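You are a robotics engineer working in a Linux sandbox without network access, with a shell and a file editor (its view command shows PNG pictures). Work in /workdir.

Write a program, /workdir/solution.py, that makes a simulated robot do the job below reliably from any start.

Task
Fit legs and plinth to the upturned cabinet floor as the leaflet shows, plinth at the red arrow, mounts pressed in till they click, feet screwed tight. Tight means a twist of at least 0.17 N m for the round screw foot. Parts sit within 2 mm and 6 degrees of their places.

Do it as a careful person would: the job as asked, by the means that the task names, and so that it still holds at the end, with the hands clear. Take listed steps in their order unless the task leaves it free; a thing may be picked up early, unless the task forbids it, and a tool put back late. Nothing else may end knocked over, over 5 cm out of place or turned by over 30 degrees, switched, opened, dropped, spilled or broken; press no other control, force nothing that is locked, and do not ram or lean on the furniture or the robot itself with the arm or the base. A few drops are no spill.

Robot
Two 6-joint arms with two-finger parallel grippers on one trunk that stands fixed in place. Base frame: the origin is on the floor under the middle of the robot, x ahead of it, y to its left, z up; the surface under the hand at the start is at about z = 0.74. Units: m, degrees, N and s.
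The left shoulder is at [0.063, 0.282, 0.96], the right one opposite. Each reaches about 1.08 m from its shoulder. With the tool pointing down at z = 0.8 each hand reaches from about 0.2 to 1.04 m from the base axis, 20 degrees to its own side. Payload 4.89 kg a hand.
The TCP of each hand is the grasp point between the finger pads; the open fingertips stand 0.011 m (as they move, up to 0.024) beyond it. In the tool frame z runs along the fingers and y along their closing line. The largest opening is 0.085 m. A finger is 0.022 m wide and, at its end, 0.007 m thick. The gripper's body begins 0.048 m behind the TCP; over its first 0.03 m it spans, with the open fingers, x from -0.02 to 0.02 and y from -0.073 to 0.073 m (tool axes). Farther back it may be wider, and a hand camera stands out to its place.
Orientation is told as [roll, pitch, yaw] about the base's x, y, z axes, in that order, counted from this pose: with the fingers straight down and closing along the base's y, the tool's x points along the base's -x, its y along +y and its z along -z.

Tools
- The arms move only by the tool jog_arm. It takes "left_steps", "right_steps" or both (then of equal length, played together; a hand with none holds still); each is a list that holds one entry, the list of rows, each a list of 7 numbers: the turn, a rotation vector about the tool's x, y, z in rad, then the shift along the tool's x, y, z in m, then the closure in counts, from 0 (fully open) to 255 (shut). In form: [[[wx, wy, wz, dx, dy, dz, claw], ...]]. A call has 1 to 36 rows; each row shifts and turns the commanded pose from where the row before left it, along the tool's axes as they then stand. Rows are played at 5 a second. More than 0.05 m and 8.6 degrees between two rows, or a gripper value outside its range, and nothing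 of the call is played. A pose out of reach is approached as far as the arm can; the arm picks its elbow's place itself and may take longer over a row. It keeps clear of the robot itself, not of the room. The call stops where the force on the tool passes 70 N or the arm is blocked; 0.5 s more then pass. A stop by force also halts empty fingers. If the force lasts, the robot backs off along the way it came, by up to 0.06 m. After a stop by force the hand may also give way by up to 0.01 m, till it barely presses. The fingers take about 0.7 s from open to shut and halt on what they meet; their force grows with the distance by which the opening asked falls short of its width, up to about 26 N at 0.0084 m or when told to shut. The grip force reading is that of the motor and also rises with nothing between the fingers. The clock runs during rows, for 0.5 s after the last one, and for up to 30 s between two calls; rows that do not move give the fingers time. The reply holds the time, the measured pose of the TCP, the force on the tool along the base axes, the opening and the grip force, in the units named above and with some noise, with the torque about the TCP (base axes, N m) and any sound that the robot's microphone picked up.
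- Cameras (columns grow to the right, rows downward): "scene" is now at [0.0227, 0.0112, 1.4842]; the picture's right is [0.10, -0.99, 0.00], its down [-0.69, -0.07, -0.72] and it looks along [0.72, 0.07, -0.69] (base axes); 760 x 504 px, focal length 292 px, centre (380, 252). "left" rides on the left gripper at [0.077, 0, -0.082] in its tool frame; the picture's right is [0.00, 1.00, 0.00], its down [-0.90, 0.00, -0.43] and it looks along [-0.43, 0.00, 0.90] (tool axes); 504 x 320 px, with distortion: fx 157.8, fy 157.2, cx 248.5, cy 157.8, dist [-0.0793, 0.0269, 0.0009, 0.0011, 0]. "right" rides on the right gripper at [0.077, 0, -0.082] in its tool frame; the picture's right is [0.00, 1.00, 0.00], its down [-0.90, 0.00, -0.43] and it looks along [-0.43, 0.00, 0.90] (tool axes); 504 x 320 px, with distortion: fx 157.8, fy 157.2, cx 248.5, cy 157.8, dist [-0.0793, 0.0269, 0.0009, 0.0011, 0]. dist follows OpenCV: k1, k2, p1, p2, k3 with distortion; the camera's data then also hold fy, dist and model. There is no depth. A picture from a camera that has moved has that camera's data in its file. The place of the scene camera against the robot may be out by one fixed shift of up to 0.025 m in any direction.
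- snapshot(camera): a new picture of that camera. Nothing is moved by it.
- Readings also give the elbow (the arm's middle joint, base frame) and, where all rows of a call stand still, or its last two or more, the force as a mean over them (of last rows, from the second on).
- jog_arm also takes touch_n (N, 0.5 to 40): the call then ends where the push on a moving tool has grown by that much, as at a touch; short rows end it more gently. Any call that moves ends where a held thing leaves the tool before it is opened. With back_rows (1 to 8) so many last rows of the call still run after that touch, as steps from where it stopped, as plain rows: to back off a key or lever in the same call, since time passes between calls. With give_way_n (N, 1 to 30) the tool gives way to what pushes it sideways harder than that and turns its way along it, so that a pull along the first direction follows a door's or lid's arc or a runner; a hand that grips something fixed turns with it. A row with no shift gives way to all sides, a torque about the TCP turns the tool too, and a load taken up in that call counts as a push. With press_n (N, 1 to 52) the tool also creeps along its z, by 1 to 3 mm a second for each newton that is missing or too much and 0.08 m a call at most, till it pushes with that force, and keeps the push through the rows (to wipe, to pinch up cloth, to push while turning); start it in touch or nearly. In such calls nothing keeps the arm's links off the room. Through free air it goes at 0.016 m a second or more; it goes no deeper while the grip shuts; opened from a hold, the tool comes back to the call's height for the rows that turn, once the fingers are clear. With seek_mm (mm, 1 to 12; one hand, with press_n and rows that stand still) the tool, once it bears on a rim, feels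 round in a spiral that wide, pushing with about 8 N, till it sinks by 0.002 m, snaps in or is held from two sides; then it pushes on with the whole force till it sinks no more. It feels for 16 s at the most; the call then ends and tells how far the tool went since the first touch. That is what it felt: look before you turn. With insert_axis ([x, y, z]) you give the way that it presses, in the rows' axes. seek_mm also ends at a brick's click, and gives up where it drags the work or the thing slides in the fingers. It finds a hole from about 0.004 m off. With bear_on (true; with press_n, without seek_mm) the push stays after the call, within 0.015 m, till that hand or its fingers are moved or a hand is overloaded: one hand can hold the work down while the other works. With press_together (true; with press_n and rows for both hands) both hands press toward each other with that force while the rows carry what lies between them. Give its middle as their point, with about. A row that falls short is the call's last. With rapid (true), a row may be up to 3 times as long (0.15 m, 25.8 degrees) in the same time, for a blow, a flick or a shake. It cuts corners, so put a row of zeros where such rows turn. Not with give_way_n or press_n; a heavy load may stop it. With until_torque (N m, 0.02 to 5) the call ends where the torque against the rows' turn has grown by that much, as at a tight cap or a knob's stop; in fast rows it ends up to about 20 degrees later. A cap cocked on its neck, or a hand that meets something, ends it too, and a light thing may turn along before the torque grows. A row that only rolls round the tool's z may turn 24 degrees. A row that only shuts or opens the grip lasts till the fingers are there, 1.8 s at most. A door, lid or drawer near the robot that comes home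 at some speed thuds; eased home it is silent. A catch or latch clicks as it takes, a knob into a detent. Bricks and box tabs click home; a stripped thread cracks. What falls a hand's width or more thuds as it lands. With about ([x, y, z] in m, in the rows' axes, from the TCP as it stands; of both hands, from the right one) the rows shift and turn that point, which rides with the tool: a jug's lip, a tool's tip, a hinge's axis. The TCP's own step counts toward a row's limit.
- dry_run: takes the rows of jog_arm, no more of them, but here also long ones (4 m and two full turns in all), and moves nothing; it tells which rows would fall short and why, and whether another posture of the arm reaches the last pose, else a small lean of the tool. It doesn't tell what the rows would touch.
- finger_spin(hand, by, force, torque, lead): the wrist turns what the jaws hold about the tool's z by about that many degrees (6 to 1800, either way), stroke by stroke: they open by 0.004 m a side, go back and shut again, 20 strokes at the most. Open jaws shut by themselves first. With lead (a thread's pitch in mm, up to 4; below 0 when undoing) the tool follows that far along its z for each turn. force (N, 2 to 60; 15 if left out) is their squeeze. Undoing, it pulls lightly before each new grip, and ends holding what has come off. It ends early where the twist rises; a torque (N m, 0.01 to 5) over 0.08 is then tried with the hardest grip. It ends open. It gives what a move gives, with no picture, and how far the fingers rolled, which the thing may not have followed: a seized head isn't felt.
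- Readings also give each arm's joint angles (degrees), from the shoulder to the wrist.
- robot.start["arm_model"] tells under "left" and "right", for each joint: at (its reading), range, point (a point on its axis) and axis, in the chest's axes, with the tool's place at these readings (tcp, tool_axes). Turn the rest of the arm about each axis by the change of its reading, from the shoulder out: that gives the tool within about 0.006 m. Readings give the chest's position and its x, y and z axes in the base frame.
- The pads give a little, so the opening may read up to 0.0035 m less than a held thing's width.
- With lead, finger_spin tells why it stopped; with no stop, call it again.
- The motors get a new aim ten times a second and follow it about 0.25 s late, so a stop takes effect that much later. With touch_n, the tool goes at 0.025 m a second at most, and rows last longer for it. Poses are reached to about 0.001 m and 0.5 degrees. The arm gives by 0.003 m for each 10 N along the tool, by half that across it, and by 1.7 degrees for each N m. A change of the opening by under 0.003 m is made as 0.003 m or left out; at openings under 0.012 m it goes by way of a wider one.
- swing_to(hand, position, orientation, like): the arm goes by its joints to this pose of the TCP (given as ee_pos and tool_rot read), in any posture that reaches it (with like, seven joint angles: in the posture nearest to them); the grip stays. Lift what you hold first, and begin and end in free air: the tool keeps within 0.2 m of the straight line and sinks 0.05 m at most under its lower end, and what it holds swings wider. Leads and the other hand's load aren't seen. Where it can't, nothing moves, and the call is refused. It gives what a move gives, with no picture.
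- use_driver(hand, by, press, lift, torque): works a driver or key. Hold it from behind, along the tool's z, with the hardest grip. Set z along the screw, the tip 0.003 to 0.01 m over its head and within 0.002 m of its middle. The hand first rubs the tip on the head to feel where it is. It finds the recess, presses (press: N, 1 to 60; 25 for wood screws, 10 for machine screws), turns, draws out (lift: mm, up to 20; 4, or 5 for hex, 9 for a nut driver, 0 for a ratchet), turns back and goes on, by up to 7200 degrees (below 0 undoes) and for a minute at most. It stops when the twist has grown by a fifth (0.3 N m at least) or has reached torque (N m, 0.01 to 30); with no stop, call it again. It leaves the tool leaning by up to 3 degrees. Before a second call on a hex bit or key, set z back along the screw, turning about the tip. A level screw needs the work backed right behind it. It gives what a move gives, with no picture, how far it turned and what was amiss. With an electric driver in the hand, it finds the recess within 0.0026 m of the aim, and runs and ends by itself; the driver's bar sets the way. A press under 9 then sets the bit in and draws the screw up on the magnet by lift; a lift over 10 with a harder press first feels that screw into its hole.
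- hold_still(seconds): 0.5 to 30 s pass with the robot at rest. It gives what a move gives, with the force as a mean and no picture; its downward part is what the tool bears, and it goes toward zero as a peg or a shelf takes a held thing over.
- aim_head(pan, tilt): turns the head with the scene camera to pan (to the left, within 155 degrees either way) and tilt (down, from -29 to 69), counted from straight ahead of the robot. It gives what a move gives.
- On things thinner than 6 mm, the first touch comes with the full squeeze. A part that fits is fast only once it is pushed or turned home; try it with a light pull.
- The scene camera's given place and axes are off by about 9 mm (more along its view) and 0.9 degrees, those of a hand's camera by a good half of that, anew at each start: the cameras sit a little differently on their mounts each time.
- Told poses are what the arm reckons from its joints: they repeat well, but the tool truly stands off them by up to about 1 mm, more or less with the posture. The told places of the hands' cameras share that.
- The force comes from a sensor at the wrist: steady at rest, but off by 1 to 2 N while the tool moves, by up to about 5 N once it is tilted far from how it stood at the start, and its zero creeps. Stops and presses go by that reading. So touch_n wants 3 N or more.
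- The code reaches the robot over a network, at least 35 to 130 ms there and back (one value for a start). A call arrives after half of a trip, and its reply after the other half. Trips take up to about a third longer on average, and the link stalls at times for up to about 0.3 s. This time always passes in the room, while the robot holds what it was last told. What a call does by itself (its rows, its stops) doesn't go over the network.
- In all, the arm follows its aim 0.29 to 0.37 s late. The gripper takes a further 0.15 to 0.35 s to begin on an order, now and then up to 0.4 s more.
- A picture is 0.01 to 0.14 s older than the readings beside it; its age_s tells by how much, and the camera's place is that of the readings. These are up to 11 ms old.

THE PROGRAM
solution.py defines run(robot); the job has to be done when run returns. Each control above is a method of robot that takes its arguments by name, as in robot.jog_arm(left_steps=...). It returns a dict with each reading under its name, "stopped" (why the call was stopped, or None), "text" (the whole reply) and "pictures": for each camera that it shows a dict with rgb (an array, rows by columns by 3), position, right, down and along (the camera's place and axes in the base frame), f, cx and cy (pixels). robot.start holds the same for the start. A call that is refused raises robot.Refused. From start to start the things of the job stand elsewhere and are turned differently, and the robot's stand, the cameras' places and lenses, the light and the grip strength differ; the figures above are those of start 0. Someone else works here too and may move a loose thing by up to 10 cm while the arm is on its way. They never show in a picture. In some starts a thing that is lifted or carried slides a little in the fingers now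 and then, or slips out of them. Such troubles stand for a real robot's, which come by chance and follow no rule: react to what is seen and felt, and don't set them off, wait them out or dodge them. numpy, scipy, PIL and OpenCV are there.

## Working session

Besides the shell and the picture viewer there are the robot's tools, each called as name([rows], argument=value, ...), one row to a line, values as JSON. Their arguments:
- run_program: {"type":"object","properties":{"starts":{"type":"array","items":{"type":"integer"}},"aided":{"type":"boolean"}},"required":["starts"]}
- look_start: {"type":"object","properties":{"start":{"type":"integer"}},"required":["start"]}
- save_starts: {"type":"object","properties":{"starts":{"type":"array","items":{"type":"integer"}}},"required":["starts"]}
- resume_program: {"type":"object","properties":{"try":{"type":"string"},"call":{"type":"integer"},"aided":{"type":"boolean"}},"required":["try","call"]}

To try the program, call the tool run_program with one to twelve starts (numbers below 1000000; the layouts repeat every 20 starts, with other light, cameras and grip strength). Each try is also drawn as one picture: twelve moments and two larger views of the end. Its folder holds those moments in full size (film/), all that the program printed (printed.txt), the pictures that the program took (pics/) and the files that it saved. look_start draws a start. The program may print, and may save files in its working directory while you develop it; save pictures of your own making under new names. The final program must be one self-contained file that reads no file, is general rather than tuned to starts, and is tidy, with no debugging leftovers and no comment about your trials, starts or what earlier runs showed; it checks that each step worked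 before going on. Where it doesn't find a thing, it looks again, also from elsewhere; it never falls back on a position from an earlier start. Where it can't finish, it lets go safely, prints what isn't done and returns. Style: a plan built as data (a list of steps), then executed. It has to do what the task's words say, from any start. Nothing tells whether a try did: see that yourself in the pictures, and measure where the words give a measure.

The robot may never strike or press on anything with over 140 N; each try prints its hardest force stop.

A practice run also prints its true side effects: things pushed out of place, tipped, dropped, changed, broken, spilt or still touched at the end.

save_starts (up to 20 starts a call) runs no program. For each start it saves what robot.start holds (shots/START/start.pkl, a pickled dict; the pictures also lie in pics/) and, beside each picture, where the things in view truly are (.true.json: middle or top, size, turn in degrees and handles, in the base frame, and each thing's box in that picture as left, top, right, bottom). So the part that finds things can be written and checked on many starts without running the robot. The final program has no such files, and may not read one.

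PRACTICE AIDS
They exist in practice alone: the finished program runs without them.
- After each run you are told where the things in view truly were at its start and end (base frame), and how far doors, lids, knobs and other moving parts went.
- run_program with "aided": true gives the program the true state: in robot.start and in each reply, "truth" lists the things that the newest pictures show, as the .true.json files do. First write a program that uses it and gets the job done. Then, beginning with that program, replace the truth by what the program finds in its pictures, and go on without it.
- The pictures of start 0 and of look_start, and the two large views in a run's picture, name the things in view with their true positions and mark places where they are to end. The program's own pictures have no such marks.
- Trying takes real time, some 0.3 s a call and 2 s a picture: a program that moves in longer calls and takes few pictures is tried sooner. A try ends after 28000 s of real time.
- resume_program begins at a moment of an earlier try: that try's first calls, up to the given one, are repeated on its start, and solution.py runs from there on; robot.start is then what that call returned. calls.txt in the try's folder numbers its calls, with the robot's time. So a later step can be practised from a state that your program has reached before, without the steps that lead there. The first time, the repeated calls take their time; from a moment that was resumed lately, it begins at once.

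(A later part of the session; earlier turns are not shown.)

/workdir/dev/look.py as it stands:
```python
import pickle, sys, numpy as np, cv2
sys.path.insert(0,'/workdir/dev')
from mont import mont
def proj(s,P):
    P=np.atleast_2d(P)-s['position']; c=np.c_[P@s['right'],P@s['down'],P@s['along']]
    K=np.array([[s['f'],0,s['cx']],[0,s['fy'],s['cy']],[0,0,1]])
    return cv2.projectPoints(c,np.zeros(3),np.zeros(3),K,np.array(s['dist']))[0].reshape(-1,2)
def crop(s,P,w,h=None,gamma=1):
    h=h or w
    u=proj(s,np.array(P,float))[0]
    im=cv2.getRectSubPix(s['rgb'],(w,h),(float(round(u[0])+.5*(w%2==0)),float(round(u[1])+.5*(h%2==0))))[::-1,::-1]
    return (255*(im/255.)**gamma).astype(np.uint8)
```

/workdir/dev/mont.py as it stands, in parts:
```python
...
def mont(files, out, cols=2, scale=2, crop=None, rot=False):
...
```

```bash
cd /workdir && cat dev/base0.py dev/floor0.py dev/cal0.py solution.py
```

```text
import time, pickle, os
import numpy as np
from scipy.spatial.transform import Rotation as Rot
R0 = np.diag([-1., 1., -1.])
def rpy_to_R(rpy): return Rot.from_euler('xyz', rpy, degrees=True).as_matrix() @ R0
def R_to_rpy(R): return Rot.from_matrix(R @ R0.T).as_euler('xyz', degrees=True)
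CAM = np.array([0.077, 0, -0.082])
class Kin:
    def __init__(s, start, side):
        m = start['arm_model'][side]; k = [0, 1, 3, 4, 5, 6]
        s.at = np.radians(np.array(m['at'])[k]); s.lim = np.radians(np.array(m['range'])[k])
        s.pt = np.array(m['point'])[k] + start['chest position']; s.ax = np.array(m['axis'])[k]
        s.tcp = np.array(m['tcp']) + start['chest position']; s.R = np.array(m['tool_axes']).T
    def fk(s, q):
        R = np.eye(3); t = np.zeros(3); P = []; A = []
        for i in range(6):
            P.append(R @ s.pt[i] + t); A.append(R @ s.ax[i])
            r = Rot.from_rotvec(s.ax[i] * (q[i] - s.at[i])).as_matrix()
            t = R @ (s.pt[i] - r @ s.pt[i]) + t; R = R @ r
        return R @ s.tcp + t, R @ s.R, np.array(P), np.array(A)
    def ik(s, p, R, q):
        q = q.copy()
        for _ in range(40):
            p1, R1, P, A = s.fk(q)
            e = np.r_[p - p1, Rot.from_matrix(R @ R1.T).as_rotvec()]
            if np.abs(e).max() < 1e-4: break
            J = np.vstack([np.cross(A, p1 - P).T, A.T])
            d = J.T @ np.linalg.solve(J @ J.T + 1e-4 * np.eye(6), e)
            q = np.clip(q + d * min(1, 0.4 / np.abs(d).max()), s.lim[:, 0], s.lim[:, 1])
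        return q, np.abs(e).max() < 1e-3
SHOTS = []
class Arm:
    def __init__(s, robot, side):
        s.r = robot; s.side = side; s.claw = 0; s.update(robot.start); s.kin = Kin(robot.start, side) if 'arm_model' in robot.start else None
    def update(s, rep):
        s.rep = rep
        s.p = np.array(rep[s.side + '_ee_pos']); s.R = rpy_to_R(rep[s.side + '_tool_rot'])
        s.q = np.radians(np.array(rep[s.side + '_joint angles'])[[0, 1, 3, 4, 5, 6]])
    def go(s, p, R, step=0.045, ang=8., verbose=False, **kw):
        p = np.array(p, float)
        rv = Rot.from_matrix(s.R.T @ R).as_rotvec()
        n = int(max(1, np.ceil(np.linalg.norm(p - s.p) / step), np.ceil(np.degrees(np.linalg.norm(rv)) / ang)))
        rows = []
        for i in range(n):
            Ri = s.R @ Rot.from_rotvec(rv * i / n).as_matrix()
            rows.append(list(rv / n) + list(Ri.T @ (p - s.p) / n) + [s.claw])
        for i in range(0, n, 36):
            rep = s.r.jog_arm(**{s.side + '_steps': [rows[i:i+36]]}, **kw)
            s.update(rep)
            if verbose or rep['stopped'] or np.linalg.norm(s.p - p) > 0.002:
                print('go', n, rep['stopped'], np.round((s.p - p) * 1000, 1), np.round(np.degrees(Rot.from_matrix(s.R.T @ R).as_rotvec()), 2))
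        return rep
    def shot(s, tag='', settle=True):
        if settle: s.update(s.r.hold_still(seconds=0.5))
        pic = s.r.snapshot(camera=s.side)['pictures'][s.side]
        SHOTS.append(dict(pic, p=s.p, R=s.R, q=s.q, side=s.side, tag=tag, gap=s.rep[s.side + '_finger_gap']))
    def look(s, target, yaw, pitch, dist, off=18, zmin=0.85, tag=''):
        R = Rot.from_euler('z', yaw, degrees=True).as_matrix() @ rpy_to_R([0, pitch, 0])
        a = np.radians(off)
        d = R @ np.array([-np.sin(a), 0, np.cos(a)])
        c = np.array(target) - d * dist
        p = c - R @ CAM
        if min(p[2] - 0.015, c[2] - 0.03) < zmin:
            print('low', tag, p, c); return
        if not s.kin.ik(p, R, s.q)[1]:
            print('unreachable', tag); return
        s.go(p, R); s.shot(tag)
def dump(name='shots.pkl'):
    pickle.dump(SHOTS, open(name, 'wb'))
import numpy as np, cv2
def plan_view(pic, z, x0=0.35, x1=1.35, y0=-0.6, y1=0.6, step=0.004):
    X, Y = np.meshgrid(np.arange(x0, x1, step), np.arange(y0, y1, step), indexing='ij')
    P = np.dstack([X, Y, X * 0 + z]) - pic['position']
    d = P @ pic['along']
    u = pic['f'] * (P @ pic['right']) / d + pic['cx']; v = pic['f'] * (P @ pic['down']) / d + pic['cy']
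    return cv2.remap(pic['rgb'], u.astype(np.float32), v.astype(np.float32), cv2.INTER_LINEAR).astype(np.float32), X, Y
def find_floor(pic):
    im, X, Y = plan_view(pic, 0.76)
    low = im.min(2); top = np.percentile(low, 98)
    white = np.clip((low / top - 0.7) / 0.15, 0, 1)
    red = np.clip(((im[..., 0] - im[..., 1]) / top - 0.15) / 0.2, 0, 1)
    g = np.arange(-56, 57) * 0.004; gx, gy = np.meshgrid(g, g, indexing='ij')
    best = (-1,)
    for yaw in np.arange(0, 360, 3):
        c, s = np.cos(np.radians(yaw)), np.sin(np.radians(yaw))
        x, y = c * gx + s * gy, -s * gx + c * gy
        r = np.maximum(abs(x), abs(y))
        inside, ring, arrow = (r < 0.138) & (r > 0.11), (r > 0.143) & (r < 0.16), np.hypot(x, y + 0.095) < 0.02
        sc = cv2.filter2D(white, -1, (inside / inside.sum() - ring / ring.sum()).astype(np.float32))
        sc += np.minimum(cv2.filter2D(red, -1, (arrow / arrow.sum()).astype(np.float32)), 0.2) * 2
        i = np.unravel_index(sc.argmax(), sc.shape)
        best = max(best, (sc[i], X[i], Y[i], yaw))
    return best
import sys; sys.path.insert(0,'/workdir/dev')
from look import *
from scipy.spatial.transform import Rotation as Rot
from scipy.optimize import least_squares
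S=pickle.load(open('runs/004_start1/shots.pkl','rb'))
def cam(s,d):
    R=np.c_[s['right'],s['down'],s['along']]
    return dict(s,position=s['position']+R@d[:3],**dict(zip(['right','down','along'],(R@Rot.from_rotvec(d[3:]).as_matrix()).T)))
def back(s,uv,z):
    K=np.array([[s['f'],0,s['cx']],[0,s['fy'],s['cy']],[0,0,1]])
    n=cv2.undistortPoints(np.array(uv,float).reshape(-1,1,2),K,np.array(s['dist'])).reshape(-1,2)
    d=np.c_[n,np.ones(len(n))]@np.array([s['right'],s['down'],s['along']])
    return s['position']+d*((z-s['position'][2])/d[:,2])[:,None]
F=np.array([0.707,0.076,0.76]); Ry=Rot.from_euler('z',-91,degrees=True).as_matrix()
def blobs(s):
    g=s['rgb'].astype(np.float32).mean(2)
    bg=cv2.morphologyEx(g,cv2.MORPH_CLOSE,np.ones((13,13),np.uint8))
    d=(bg-g)/np.maximum(bg,1)
    n,lab,st,c=cv2.connectedComponentsWithStats(((d>0.25)&(bg>150)).astype(np.uint8))
    out=[]
    for i in range(1,n):
        if 4<st[i,4]<120 and max(st[i,2:4])<13:
            m=cv2.dilate((lab==i).astype(np.uint8),np.ones((3,3)))>0
            y,x=np.nonzero(m); w=np.clip(d[m]-0.08,0,0.4)
            out.append([(x*w).sum()/w.sum(),(y*w).sum()/w.sum()])
    return np.array(out)
if __name__=='__main__':
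  D={}
  for side in ['left','right']:
    V=[s for s in S if s['tag']=='cal' and s['side']==side]
    obs=[]
    H0=np.array([[x,y] for x in(-.115,-.080,.080,.115) for y in(-.085,.10)])
    for k,s in enumerate(V):
        b=blobs(s); P=((back(s,b,0.76)-F)@Ry)[:,:2]
        if k==0: print(np.round(P[np.abs(P).max(1)<.135]*1000))
        for u,p in zip(b,P):
            e=np.linalg.norm(H0-p,axis=1)
            if e.min()<0.016: obs.append((k,e.argmin(),u))
    def res(x):
        H=np.c_[x[7:].reshape(8,2),np.zeros(8)]@Ry.T+F+[0,0,x[6]]
        C=[cam(s,x[:6]) for s in V]; U=[proj(c,H) for c in C]
        return np.concatenate([U[k][j]-u for k,j,u in obs])
    r=least_squares(res,np.r_[np.zeros(7),H0.ravel()],loss='soft_l1',f_scale=.3,x_scale=1e-3)
    cov=np.linalg.inv(r.jac.T@r.jac)*0.2**2
    print(side,len(obs),'rms',np.median(np.abs(r.fun)),r.fun.std(),'d',np.round(r.x[:3]*1e3,2),np.round(np.degrees(r.x[3:6]),2),'z',r.x[6]*1e3, 'sd',np.round(np.sqrt(np.diag(cov))[:7]*1e3,2))
    print(np.round(r.x[7:].reshape(8,2)*1e3,2).T)
    for k in range(len(V)):
        e=np.array([r.fun.reshape(-1,2)[i] for i,o in enumerate(obs) if o[0]==k]); print(k,len(e),np.round(np.median(e,0),2),np.round(e.std(0),2))
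    D[side]=r.x[:6]
  pickle.dump(D,open('dev/delta1.pkl','wb'))
import time, pickle, os
import numpy as np
from scipy.spatial.transform import Rotation as Rot
R0 = np.diag([-1., 1., -1.])
def rpy_to_R(rpy): return Rot.from_euler('xyz', rpy, degrees=True).as_matrix() @ R0
def R_to_rpy(R): return Rot.from_matrix(R @ R0.T).as_euler('xyz', degrees=True)
CAM = np.array([0.077, 0, -0.082])
class Kin:
    def __init__(s, start, side):
        m = start['arm_model'][side]; k = [0, 1, 3, 4, 5, 6]
        s.at = np.radians(np.array(m['at'])[k]); s.lim = np.radians(np.array(m['range'])[k])
        s.pt = np.array(m['point'])[k] + start['chest position']; s.ax = np.array(m['axis'])[k]
        s.tcp = np.array(m['tcp']) + start['chest position']; s.R = np.array(m['tool_axes']).T
    def fk(s, q):
        R = np.eye(3); t = np.zeros(3); P = []; A = []
        for i in range(6):
            P.append(R @ s.pt[i] + t); A.append(R @ s.ax[i])
            r = Rot.from_rotvec(s.ax[i] * (q[i] - s.at[i])).as_matrix()
            t = R @ (s.pt[i] - r @ s.pt[i]) + t; R = R @ r
        return R @ s.tcp + t, R @ s.R, np.array(P), np.array(A)
    def ik(s, p, R, q):
        q = q.copy()
        for _ in range(40):
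            p1, R1, P, A = s.fk(q)
            e = np.r_[p - p1, Rot.from_matrix(R @ R1.T).as_rotvec()]
            if np.abs(e).max() < 1e-4: break
            J = np.vstack([np.cross(A, p1 - P).T, A.T])
            d = J.T @ np.linalg.solve(J @ J.T + 1e-4 * np.eye(6), e)
            q = np.clip(q + d * min(1, 0.4 / np.abs(d).max()), s.lim[:, 0], s.lim[:, 1])
        return q, np.abs(e).max() < 1e-3
SHOTS = []
class Arm:
    def __init__(s, robot, side):
        s.r = robot; s.side = side; s.claw = 0; s.update(robot.start); s.kin = Kin(robot.start, side) if 'arm_model' in robot.start else None
    def update(s, rep):
        s.rep = rep
        s.p = np.array(rep[s.side + '_ee_pos']); s.R = rpy_to_R(rep[s.side + '_tool_rot'])
        s.q = np.radians(np.array(rep[s.side + '_joint angles'])[[0, 1, 3, 4, 5, 6]])
    def go(s, p, R, step=0.045, ang=8., verbose=False, **kw):
        p = np.array(p, float)
        rv = Rot.from_matrix(s.R.T @ R).as_rotvec()
        n = int(max(1, np.ceil(np.linalg.norm(p - s.p) / step), np.ceil(np.degrees(np.linalg.norm(rv)) / ang)))
        rows = []
        for i in range(n):
            Ri = s.R @ Rot.from_rotvec(rv * i / n).as_matrix()
            rows.append(list(rv / n) + list(Ri.T @ (p - s.p) / n) + [s.claw])
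        for i in range(0, n, 36):
            rep = s.r.jog_arm(**{s.side + '_steps': [rows[i:i+36]]}, **kw)
            s.update(rep)
            if verbose or rep['stopped'] or np.linalg.norm(s.p - p) > 0.002:
                print('go', n, rep['stopped'], np.round((s.p - p) * 1000, 1), np.round(np.degrees(Rot.from_matrix(s.R.T @ R).as_rotvec()), 2))
        return rep
    def shot(s, tag='', settle=True):
        if settle: s.update(s.r.hold_still(seconds=0.5))
        pic = s.r.snapshot(camera=s.side)['pictures'][s.side]
        SHOTS.append(dict(pic, p=s.p, R=s.R, q=s.q, side=s.side, tag=tag, gap=s.rep[s.side + '_finger_gap']))
    def look(s, target, yaw, pitch, dist, off=18, zmin=0.85, tag=''):
        R = Rot.from_euler('z', yaw, degrees=True).as_matrix() @ rpy_to_R([0, pitch, 0])
        a = np.radians(off)
        d = R @ np.array([-np.sin(a), 0, np.cos(a)])
        c = np.array(target) - d * dist
        p = c - R @ CAM
        if min(p[2] - 0.015, c[2] - 0.03) < zmin:
            print('low', tag, p, c); return
        if not s.kin.ik(p, R, s.q)[1]:
            print('unreachable', tag); return
        s.go(p, R); s.shot(tag)
def dump(name='shots.pkl'):
    pickle.dump(SHOTS, open(name, 'wb'))
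import numpy as np, cv2
def plan_view(pic, z, x0=0.35, x1=1.35, y0=-0.6, y1=0.6, step=0.004):
    X, Y = np.meshgrid(np.arange(x0, x1, step), np.arange(y0, y1, step), indexing='ij')
    P = np.dstack([X, Y, X * 0 + z]) - pic['position']
    d = P @ pic['along']
    u = pic['f'] * (P @ pic['right']) / d + pic['cx']; v = pic['f'] * (P @ pic['down']) / d + pic['cy']
    return cv2.remap(pic['rgb'], u.astype(np.float32), v.astype(np.float32), cv2.INTER_LINEAR).astype(np.float32), X, Y
def find_floor(pic):
    im, X, Y = plan_view(pic, 0.76)
    low = im.min(2); top = np.percentile(low, 98)
    white = np.clip((low / top - 0.7) / 0.15, 0, 1)
    red = np.clip(((im[..., 0] - im[..., 1]) / top - 0.15) / 0.2, 0, 1)
    g = np.arange(-56, 57) * 0.004; gx, gy = np.meshgrid(g, g, indexing='ij')
    best = (-1,)
    for yaw in np.arange(0, 360, 3):
        c, s = np.cos(np.radians(yaw)), np.sin(np.radians(yaw))
        x, y = c * gx + s * gy, -s * gx + c * gy
        r = np.maximum(abs(x), abs(y))
        inside, ring, arrow = (r < 0.138) & (r > 0.11), (r > 0.143) & (r < 0.16), np.hypot(x, y + 0.095) < 0.02
        sc = cv2.filter2D(white, -1, (inside / inside.sum() - ring / ring.sum()).astype(np.float32))
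        sc += np.minimum(cv2.filter2D(red, -1, (arrow / arrow.sum()).astype(np.float32)), 0.2) * 2
        i = np.unravel_index(sc.argmax(), sc.shape)
        best = max(best, (sc[i], X[i], Y[i], yaw))
    return best
def run(robot):
    t0 = time.time()
    _, fx, fy, fyaw = find_floor(robot.start['pictures']['scene'])
    arms = {1: Arm(robot, 'left'), -1: Arm(robot, 'right')}
    truth = {}
    def shot(A, tag):
        r = robot.snapshot(camera=A.side)
        SHOTS.append(dict(r['pictures'][A.side], p=A.p, R=A.R, q=A.q, side=A.side, tag=tag, gap=A.rep[A.side + '_finger_gap']))
        for t in r.get('truth', []): truth[(t['name'], tuple(t['centre']))] = t
    def go(A, p, R):
        rv = Rot.from_matrix(A.R.T @ R).as_rotvec()
        n = int(max(1, np.ceil(np.linalg.norm(p - A.p) / .048), np.ceil(np.degrees(np.linalg.norm(rv)) / 8.4)))
        rows = [list(rv / n) + list((A.R @ Rot.from_rotvec(rv * i / n).as_matrix()).T @ (p - A.p) / n) + [0] for i in range(n)] + [[0] * 7] * 1
        A.update(robot.jog_arm(**{A.side + '_steps': [rows]}))
    def look(A, target, yaw, pitch, dist, tag):
        for extra in range(0, 40, 5):
            R = Rot.from_euler('z', yaw, degrees=True).as_matrix() @ rpy_to_R([0, pitch, 0])
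            R = Rot.from_euler('y', -extra, degrees=True).as_matrix() @ R
            a = np.radians(8)
            p = np.array(target) - R @ np.array([-np.sin(a), 0, np.cos(a)]) * dist - R @ CAM
            if A.kin.ik(p + [0.015, 0, 0], R, A.q)[1]:
                go(A, p, R); shot(A, tag); return
        print('unreachable', tag, target, yaw, pitch)
    for s, A in arms.items():
        for dx, dy, yaw, pitch, d in [(-.1, .42, 0, 10, .28), (-.06, .44, -35, -25, .3), (.14, .45, -25, -12, .3), (.14, .31, 0, -5, .3), (-.03, .26, 35, -25, .3), (-.1, .26, 0, 5, .28)]:
            look(A, [fx + dx, fy + s * dy, .76], s * yaw, pitch, d, 'survey')
        for yaw, pitch in [(0, -25), (-60, -15), (-100, 0), (-20, 10), (55, 0)]:
            look(A, [fx, fy, .76], s * yaw, pitch, .24, 'cal')
        go(A, np.array([.45, s * .5, 1.05]), R0)
    pic = robot.snapshot(camera='scene')['pictures']['scene']
    pickle.dump(dict(shots=SHOTS, truth=list(truth.values()), scene=pic, start=dict(robot.start)), open('survey.pkl', 'wb'))
    print('wall', t0, time.time())
```

View /workdir/start0/pics/000_scene.png

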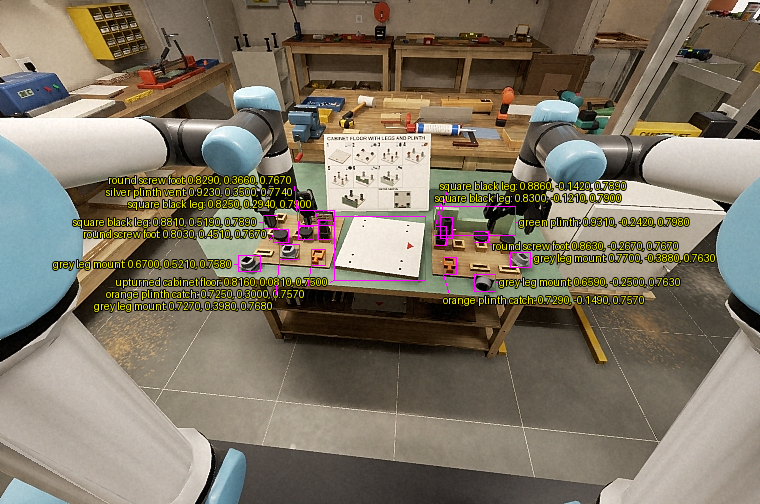

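```bash
cd /workdir && head -60 all.txt; cat dev/mont.py; python -c "
import pickle
d=pickle.load(open('data/s101.pkl','rb'))
for t in d['truth']: print(t)
print(d['start']['text'][:3000])
"
```

```text
== start 0 16
  green plinth             [0.931, -0.242, 0.798] yaw -91.0 tilt 0 [0.749, 0.847]  
  grey leg mount           [0.659, -0.25, 0.763] yaw -107.0 tilt 96 [0.738, 0.788]  
  grey leg mount           [0.67, 0.521, 0.758] yaw -106.0 tilt 0 [0.74, 0.777]  
  grey leg mount           [0.727, 0.398, 0.768] yaw -90.0 tilt 0 [0.75, 0.787]  
  grey leg mount           [0.77, -0.388, 0.763] yaw 123.0 tilt 15 [0.737, 0.79]  
  orange plinth catch      [0.725, 0.3, 0.757] yaw -90.0 tilt 0 [0.749, 0.765]  
  orange plinth catch      [0.729, -0.149, 0.757] yaw -91.0 tilt 0 [0.749, 0.765]  
  round screw foot         [0.803, 0.451, 0.767] yaw -50.0 tilt 2 [0.748, 0.787]  
  round screw foot         [0.829, 0.366, 0.767] yaw 141.0 tilt 3 [0.747, 0.788]  
  round screw foot         [0.863, -0.267, 0.767] yaw 134.0 tilt 2 [0.748, 0.787]  
  silver plinth vent       [0.923, 0.35, 0.774] yaw -90.0 tilt 0 [0.749, 0.799]  
  square black leg         [0.825, 0.294, 0.79] yaw -90.0 tilt 0 [0.75, 0.831]  
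  square black leg         [0.83, -0.121, 0.79] yaw -91.0 tilt 0 [0.75, 0.831]  
  square black leg         [0.881, 0.519, 0.789] yaw 179.0 tilt 0 [0.749, 0.83]  
  square black leg         [0.886, -0.142, 0.789] yaw 10.0 tilt 0 [0.749, 0.83]  
  upturned cabinet floor   [0.816, 0.081, 0.75] yaw -5.0 tilt 0 [0.74, 0.76]  
== start 1 16
  green plinth             [0.825, -0.251, 0.789] yaw 87.0 tilt 0 [0.74, 0.838]  [0.28, 0.025, 0.098]
  grey leg mount           [0.503, -0.332, 0.763] yaw -100.0 tilt 96 [0.738, 0.788]  [0.056, 0.046, 0.037]
  grey leg mount           [0.515, 0.375, 0.763] yaw 176.0 tilt 13 [0.738, 0.788]  [0.056, 0.046, 0.037]
  grey leg mount           [0.581, -0.219, 0.768] yaw -56.0 tilt 0 [0.75, 0.787]  [0.056, 0.046, 0.037]
  grey leg mount           [0.607, 0.537, 0.762] yaw 105.0 tilt 27 [0.73, 0.795]  [0.056, 0.046, 0.037]
  orange plinth catch      [0.512, 0.293, 0.753] yaw -98.0 tilt 10 [0.74, 0.766]  [0.039, 0.059, 0.016]
  orange plinth catch      [0.57, -0.145, 0.757] yaw -90.0 tilt 0 [0.749, 0.765]  [0.039, 0.059, 0.016]
  round screw foot         [0.669, -0.262, 0.768] yaw -90.0 tilt 0 [0.75, 0.786]  [0.051, 0.051, 0.036]
  round screw foot         [0.675, 0.458, 0.767] yaw -74.0 tilt 3 [0.748, 0.787]  [0.051, 0.051, 0.036]
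  round screw foot         [0.704, 0.541, 0.758] yaw 69.0 tilt 0 [0.74, 0.776]  [0.051, 0.051, 0.036]
  silver plinth vent       [0.773, 0.35, 0.774] yaw -90.0 tilt 0 [0.749, 0.799]  [0.13, 0.022, 0.05]
  square black leg         [0.669, -0.184, 0.79] yaw -90.0 tilt 0 [0.75, 0.831]  [0.034, 0.034, 0.081]
  square black leg         [0.717, -0.126, 0.789] yaw -161.0 tilt 0 [0.749, 0.83]  [0.034, 0.034, 0.081]
  square black leg         [0.724, 0.3, 0.789] yaw 85.0 tilt 0 [0.749, 0.83]  [0.034, 0.034, 0.081]
  square black leg         [0.907, 0.399, 0.757] yaw -169.0 tilt 90 [0.74, 0.774]  [0.034, 0.034, 0.081]
  upturned cabinet floor   [0.707, 0.076, 0.75] yaw -91.0 tilt 0 [0.74, 0.76]  [0.28, 0.28, 0.02]
== start 2 16
  green plinth             [0.936, -0.362, 0.796] yaw -36.0 tilt 3 [0.74, 0.852]  
  grey leg mount           [0.608, 0.375, 0.763] yaw -90.0 tilt 96 [0.738, 0.788]  
  grey leg mount           [0.659, -0.442, 0.768] yaw -93.0 tilt 0 [0.75, 0.787]  
  grey leg mount           [0.664, -0.349, 0.768] yaw -93.0 tilt 0 [0.75, 0.787]  
  grey leg mount           [0.714, 0.305, 0.768] yaw -7.0 tilt 1 [0.749, 0.787]  
  orange plinth catch      [0.64, 0.218, 0.757] yaw 8.0 tilt 0 [0.749, 0.765]  
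  orange plinth catch      [0.668, -0.249, 0.757] yaw -93.0 tilt 0 [0.749, 0.765]  
  round screw foot         [0.745, 0.445, 0.758] yaw -25.0 tilt 0 [0.74, 0.776]  
  round screw foot         [0.761, -0.37, 0.768] yaw -93.0 tilt 0 [0.75, 0.786]  
  round screw foot         [0.861, 0.264, 0.767] yaw -31.0 tilt 0 [0.749, 0.785]  
  silver plinth vent       [0.921, 0.475, 0.751] yaw 163.0 tilt 90 [0.74, 0.762]  
  square black leg         [0.766, -0.292, 0.79] yaw -93.0 tilt 0 [0.75, 0.831]  
  square black leg         [0.77, -0.224, 0.79] yaw -93.0 tilt 0 [0.75, 0.831]  
  square black leg         [0.775, 0.194, 0.79] yaw -90.0 tilt 0 [0.75, 0.831]  
  square black leg         [0.872, 0.359, 0.79] yaw 106.0 tilt 2 [0.749, 0.831]  
  upturned cabinet floor   [0.747, -0.013, 0.75] yaw 177.0 tilt 0 [0.74, 0.76]  
== start 3 16
  green plinth             [0.966, -0.34, 0.798] yaw -91.0 tilt 0 [0.749, 0.847]  
  grey leg mount           [0.702, -0.46, 0.763] yaw 89.0 tilt 96 [0.738, 0.788]  
  grey leg mount           [0.758, 0.377, 0.768] yaw -85.0 tilt 0 [0.75, 0.787]  
  grey leg mount           [0.766, 0.286, 0.768] yaw -85.0 tilt 0 [0.75, 0.787]  
  grey leg mount           [0.813, -0.327, 0.767] yaw -90.0 tilt 29 [0.739, 0.794]  
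  orange plinth catch      [0.737, 0.198, 0.757] yaw 166.0 tilt 0 [0.749, 0.765]  
  orange plinth catch      [0.766, -0.245, 0.757] yaw -91.0 tilt 0 [0.749, 0.765]  
  round screw foot         [0.84, 0.41, 0.767] yaw -86.0 tilt 4 [0.748, 0.787]  
import sys
from PIL import Image
def mont(files, out, cols=2, scale=2, crop=None, rot=False):
    ims=[Image.open(f).convert('RGB') if isinstance(f,str) else Image.fromarray(f) for f in files]
    if crop: ims=[i.crop(crop) for i in ims]
    if rot: ims=[i.rotate(180) for i in ims]
    ims=[i.resize((int(i.width*scale),int(i.height*scale)),Image.BICUBIC) for i in ims]
    w=max(i.width for i in ims); h=max(i.height for i in ims)
    rows=(len(ims)+cols-1)//cols
    W=Image.new('RGB',(w*cols,h*rows))
    for k,i in enumerate(ims): W.paste(i,((k%cols)*w,(k//cols)*h))
    W.save(out)
{'name': 'upturned cabinet floor', 'centre': [0.707, 0.076, 0.75], 'size': [0.28, 0.28, 0.02], 'yaw': -91.0, 'tilt': 0, 'foot_top_z': [0.74, 0.76]}
{'name': 'square black leg', 'centre': [0.724, 0.3, 0.789], 'size': [0.034, 0.034, 0.081], 'yaw': 85.0, 'tilt': 0, 'foot_top_z': [0.749, 0.83]}
{'name': 'square black leg', 'centre': [0.717, -0.126, 0.789], 'size': [0.034, 0.034, 0.081], 'yaw': -161.0, 'tilt': 0, 'foot_top_z': [0.749, 0.83]}
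{'name': 'square black leg', 'centre': [0.907, 0.399, 0.757], 'size': [0.034, 0.034, 0.081], 'yaw': -169.0, 'tilt': 90, 'foot_top_z': [0.74, 0.774]}
{'name': 'square black leg', 'centre': [0.669, -0.184, 0.79], 'size': [0.034, 0.034, 0.081], 'yaw': -90.0, 'tilt': 0, 'foot_top_z': [0.75, 0.831]}
{'name': 'orange plinth catch', 'centre': [0.512, 0.293, 0.753], 'size': [0.039, 0.059, 0.016], 'yaw': -98.0, 'tilt': 10, 'foot_top_z': [0.74, 0.766]}
{'name': 'orange plinth catch', 'centre': [0.57, -0.145, 0.757], 'size': [0.039, 0.059, 0.016], 'yaw': -90.0, 'tilt': 0, 'foot_top_z': [0.749, 0.765]}
{'name': 'green plinth', 'centre': [0.825, -0.251, 0.789], 'size': [0.28, 0.025, 0.098], 'yaw': 87.0, 'tilt': 0, 'foot_top_z': [0.74, 0.838]}
{'name': 'silver plinth vent', 'centre': [0.773, 0.35, 0.774], 'size': [0.13, 0.022, 0.05], 'yaw': -90.0, 'tilt': 0, 'foot_top_z': [0.749, 0.799]}
{'name': 'grey leg mount', 'centre': [0.607, 0.537, 0.762], 'size': [0.056, 0.046, 0.037], 'yaw': 105.0, 'tilt': 27, 'foot_top_z': [0.73, 0.795]}
{'name': 'grey leg mount', 'centre': [0.515, 0.375, 0.763], 'size': [0.056, 0.046, 0.037], 'yaw': 176.0, 'tilt': 13, 'foot_top_z': [0.738, 0.788]}
{'name': 'grey leg mount', 'centre': [0.581, -0.219, 0.768], 'size': [0.056, 0.046, 0.037], 'yaw': -56.0, 'tilt': 0, 'foot_top_z': [0.75, 0.787]}
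{'name': 'grey leg mount', 'centre': [0.503, -0.332, 0.763], 'size': [0.056, 0.046, 0.037], 'yaw': -100.0, 'tilt': 96, 'foot_top_z': [0.738, 0.788]}
{'name': 'round screw foot', 'centre': [0.704, 0.541, 0.758], 'size': [0.051, 0.051, 0.036], 'yaw': 69.0, 'tilt': 0, 'foot_top_z': [0.74, 0.776]}
{'name': 'round screw foot', 'centre': [0.675, 0.458, 0.767], 'size': [0.051, 0.051, 0.036], 'yaw': -74.0, 'tilt': 3, 'foot_top_z': [0.748, 0.787]}
{'name': 'round screw foot', 'centre': [0.669, -0.262, 0.768], 'size': [0.051, 0.051, 0.036], 'yaw': -90.0, 'tilt': 0, 'foot_top_z': [0.75, 0.786]}
t: 0.0
left_ee_pos: [0.6209, 0.2568, 1.0403]
left_tool_rot: [0.0, 0.0, 0.0]
left_contact_force: [0.0, 0.0, 0.0]
left_torque: [0.0, 0.0, 0.0]
left_finger_gap: 0.0852
left_grip_force: 0.1
left_joint angles: [2.9, 11.9, 0.0, 91.9, 103.8, 90.0, 3.0]
left_elbow: [0.147, 0.4081, 1.376]
right_ee_pos: [0.6419, -0.1983, 1.0074]
right_tool_rot: [0.0, 0.0, 0.0]
right_contact_force: [0.0, 0.0, 0.0]
right_torque: [0.0, 0.0, 0.0]
right_finger_gap: 0.0852
right_grip_force: 0.0
right_joint angles: [8.4, 18.3, 0.0, 88.7, 106.9, 90.0, 8.5]
right_elbow: [0.191, -0.3937, 1.3641]
chest position: [-0.0001, 0.0, 0.96]
chest axes: [[1.0, -0.0002, 0.0], [0.0002, 1.0, 0.0], [0.0, 0.0, 1.0]]
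head pan, tilt: [3.9, 48.1]
```

```bash
cd /workdir && python -c "
import sys; sys.path.insert(0,'dev')
from mont import mont
import pickle
d=pickle.load(open('data/s101.pkl','rb'))
S=d['shots']
mont([s['rgb'] for s in S if s['tag']=='survey'],'pics/a.png',cols=3,scale=1.3,rot=True)
"
```

```text
(no output)
```

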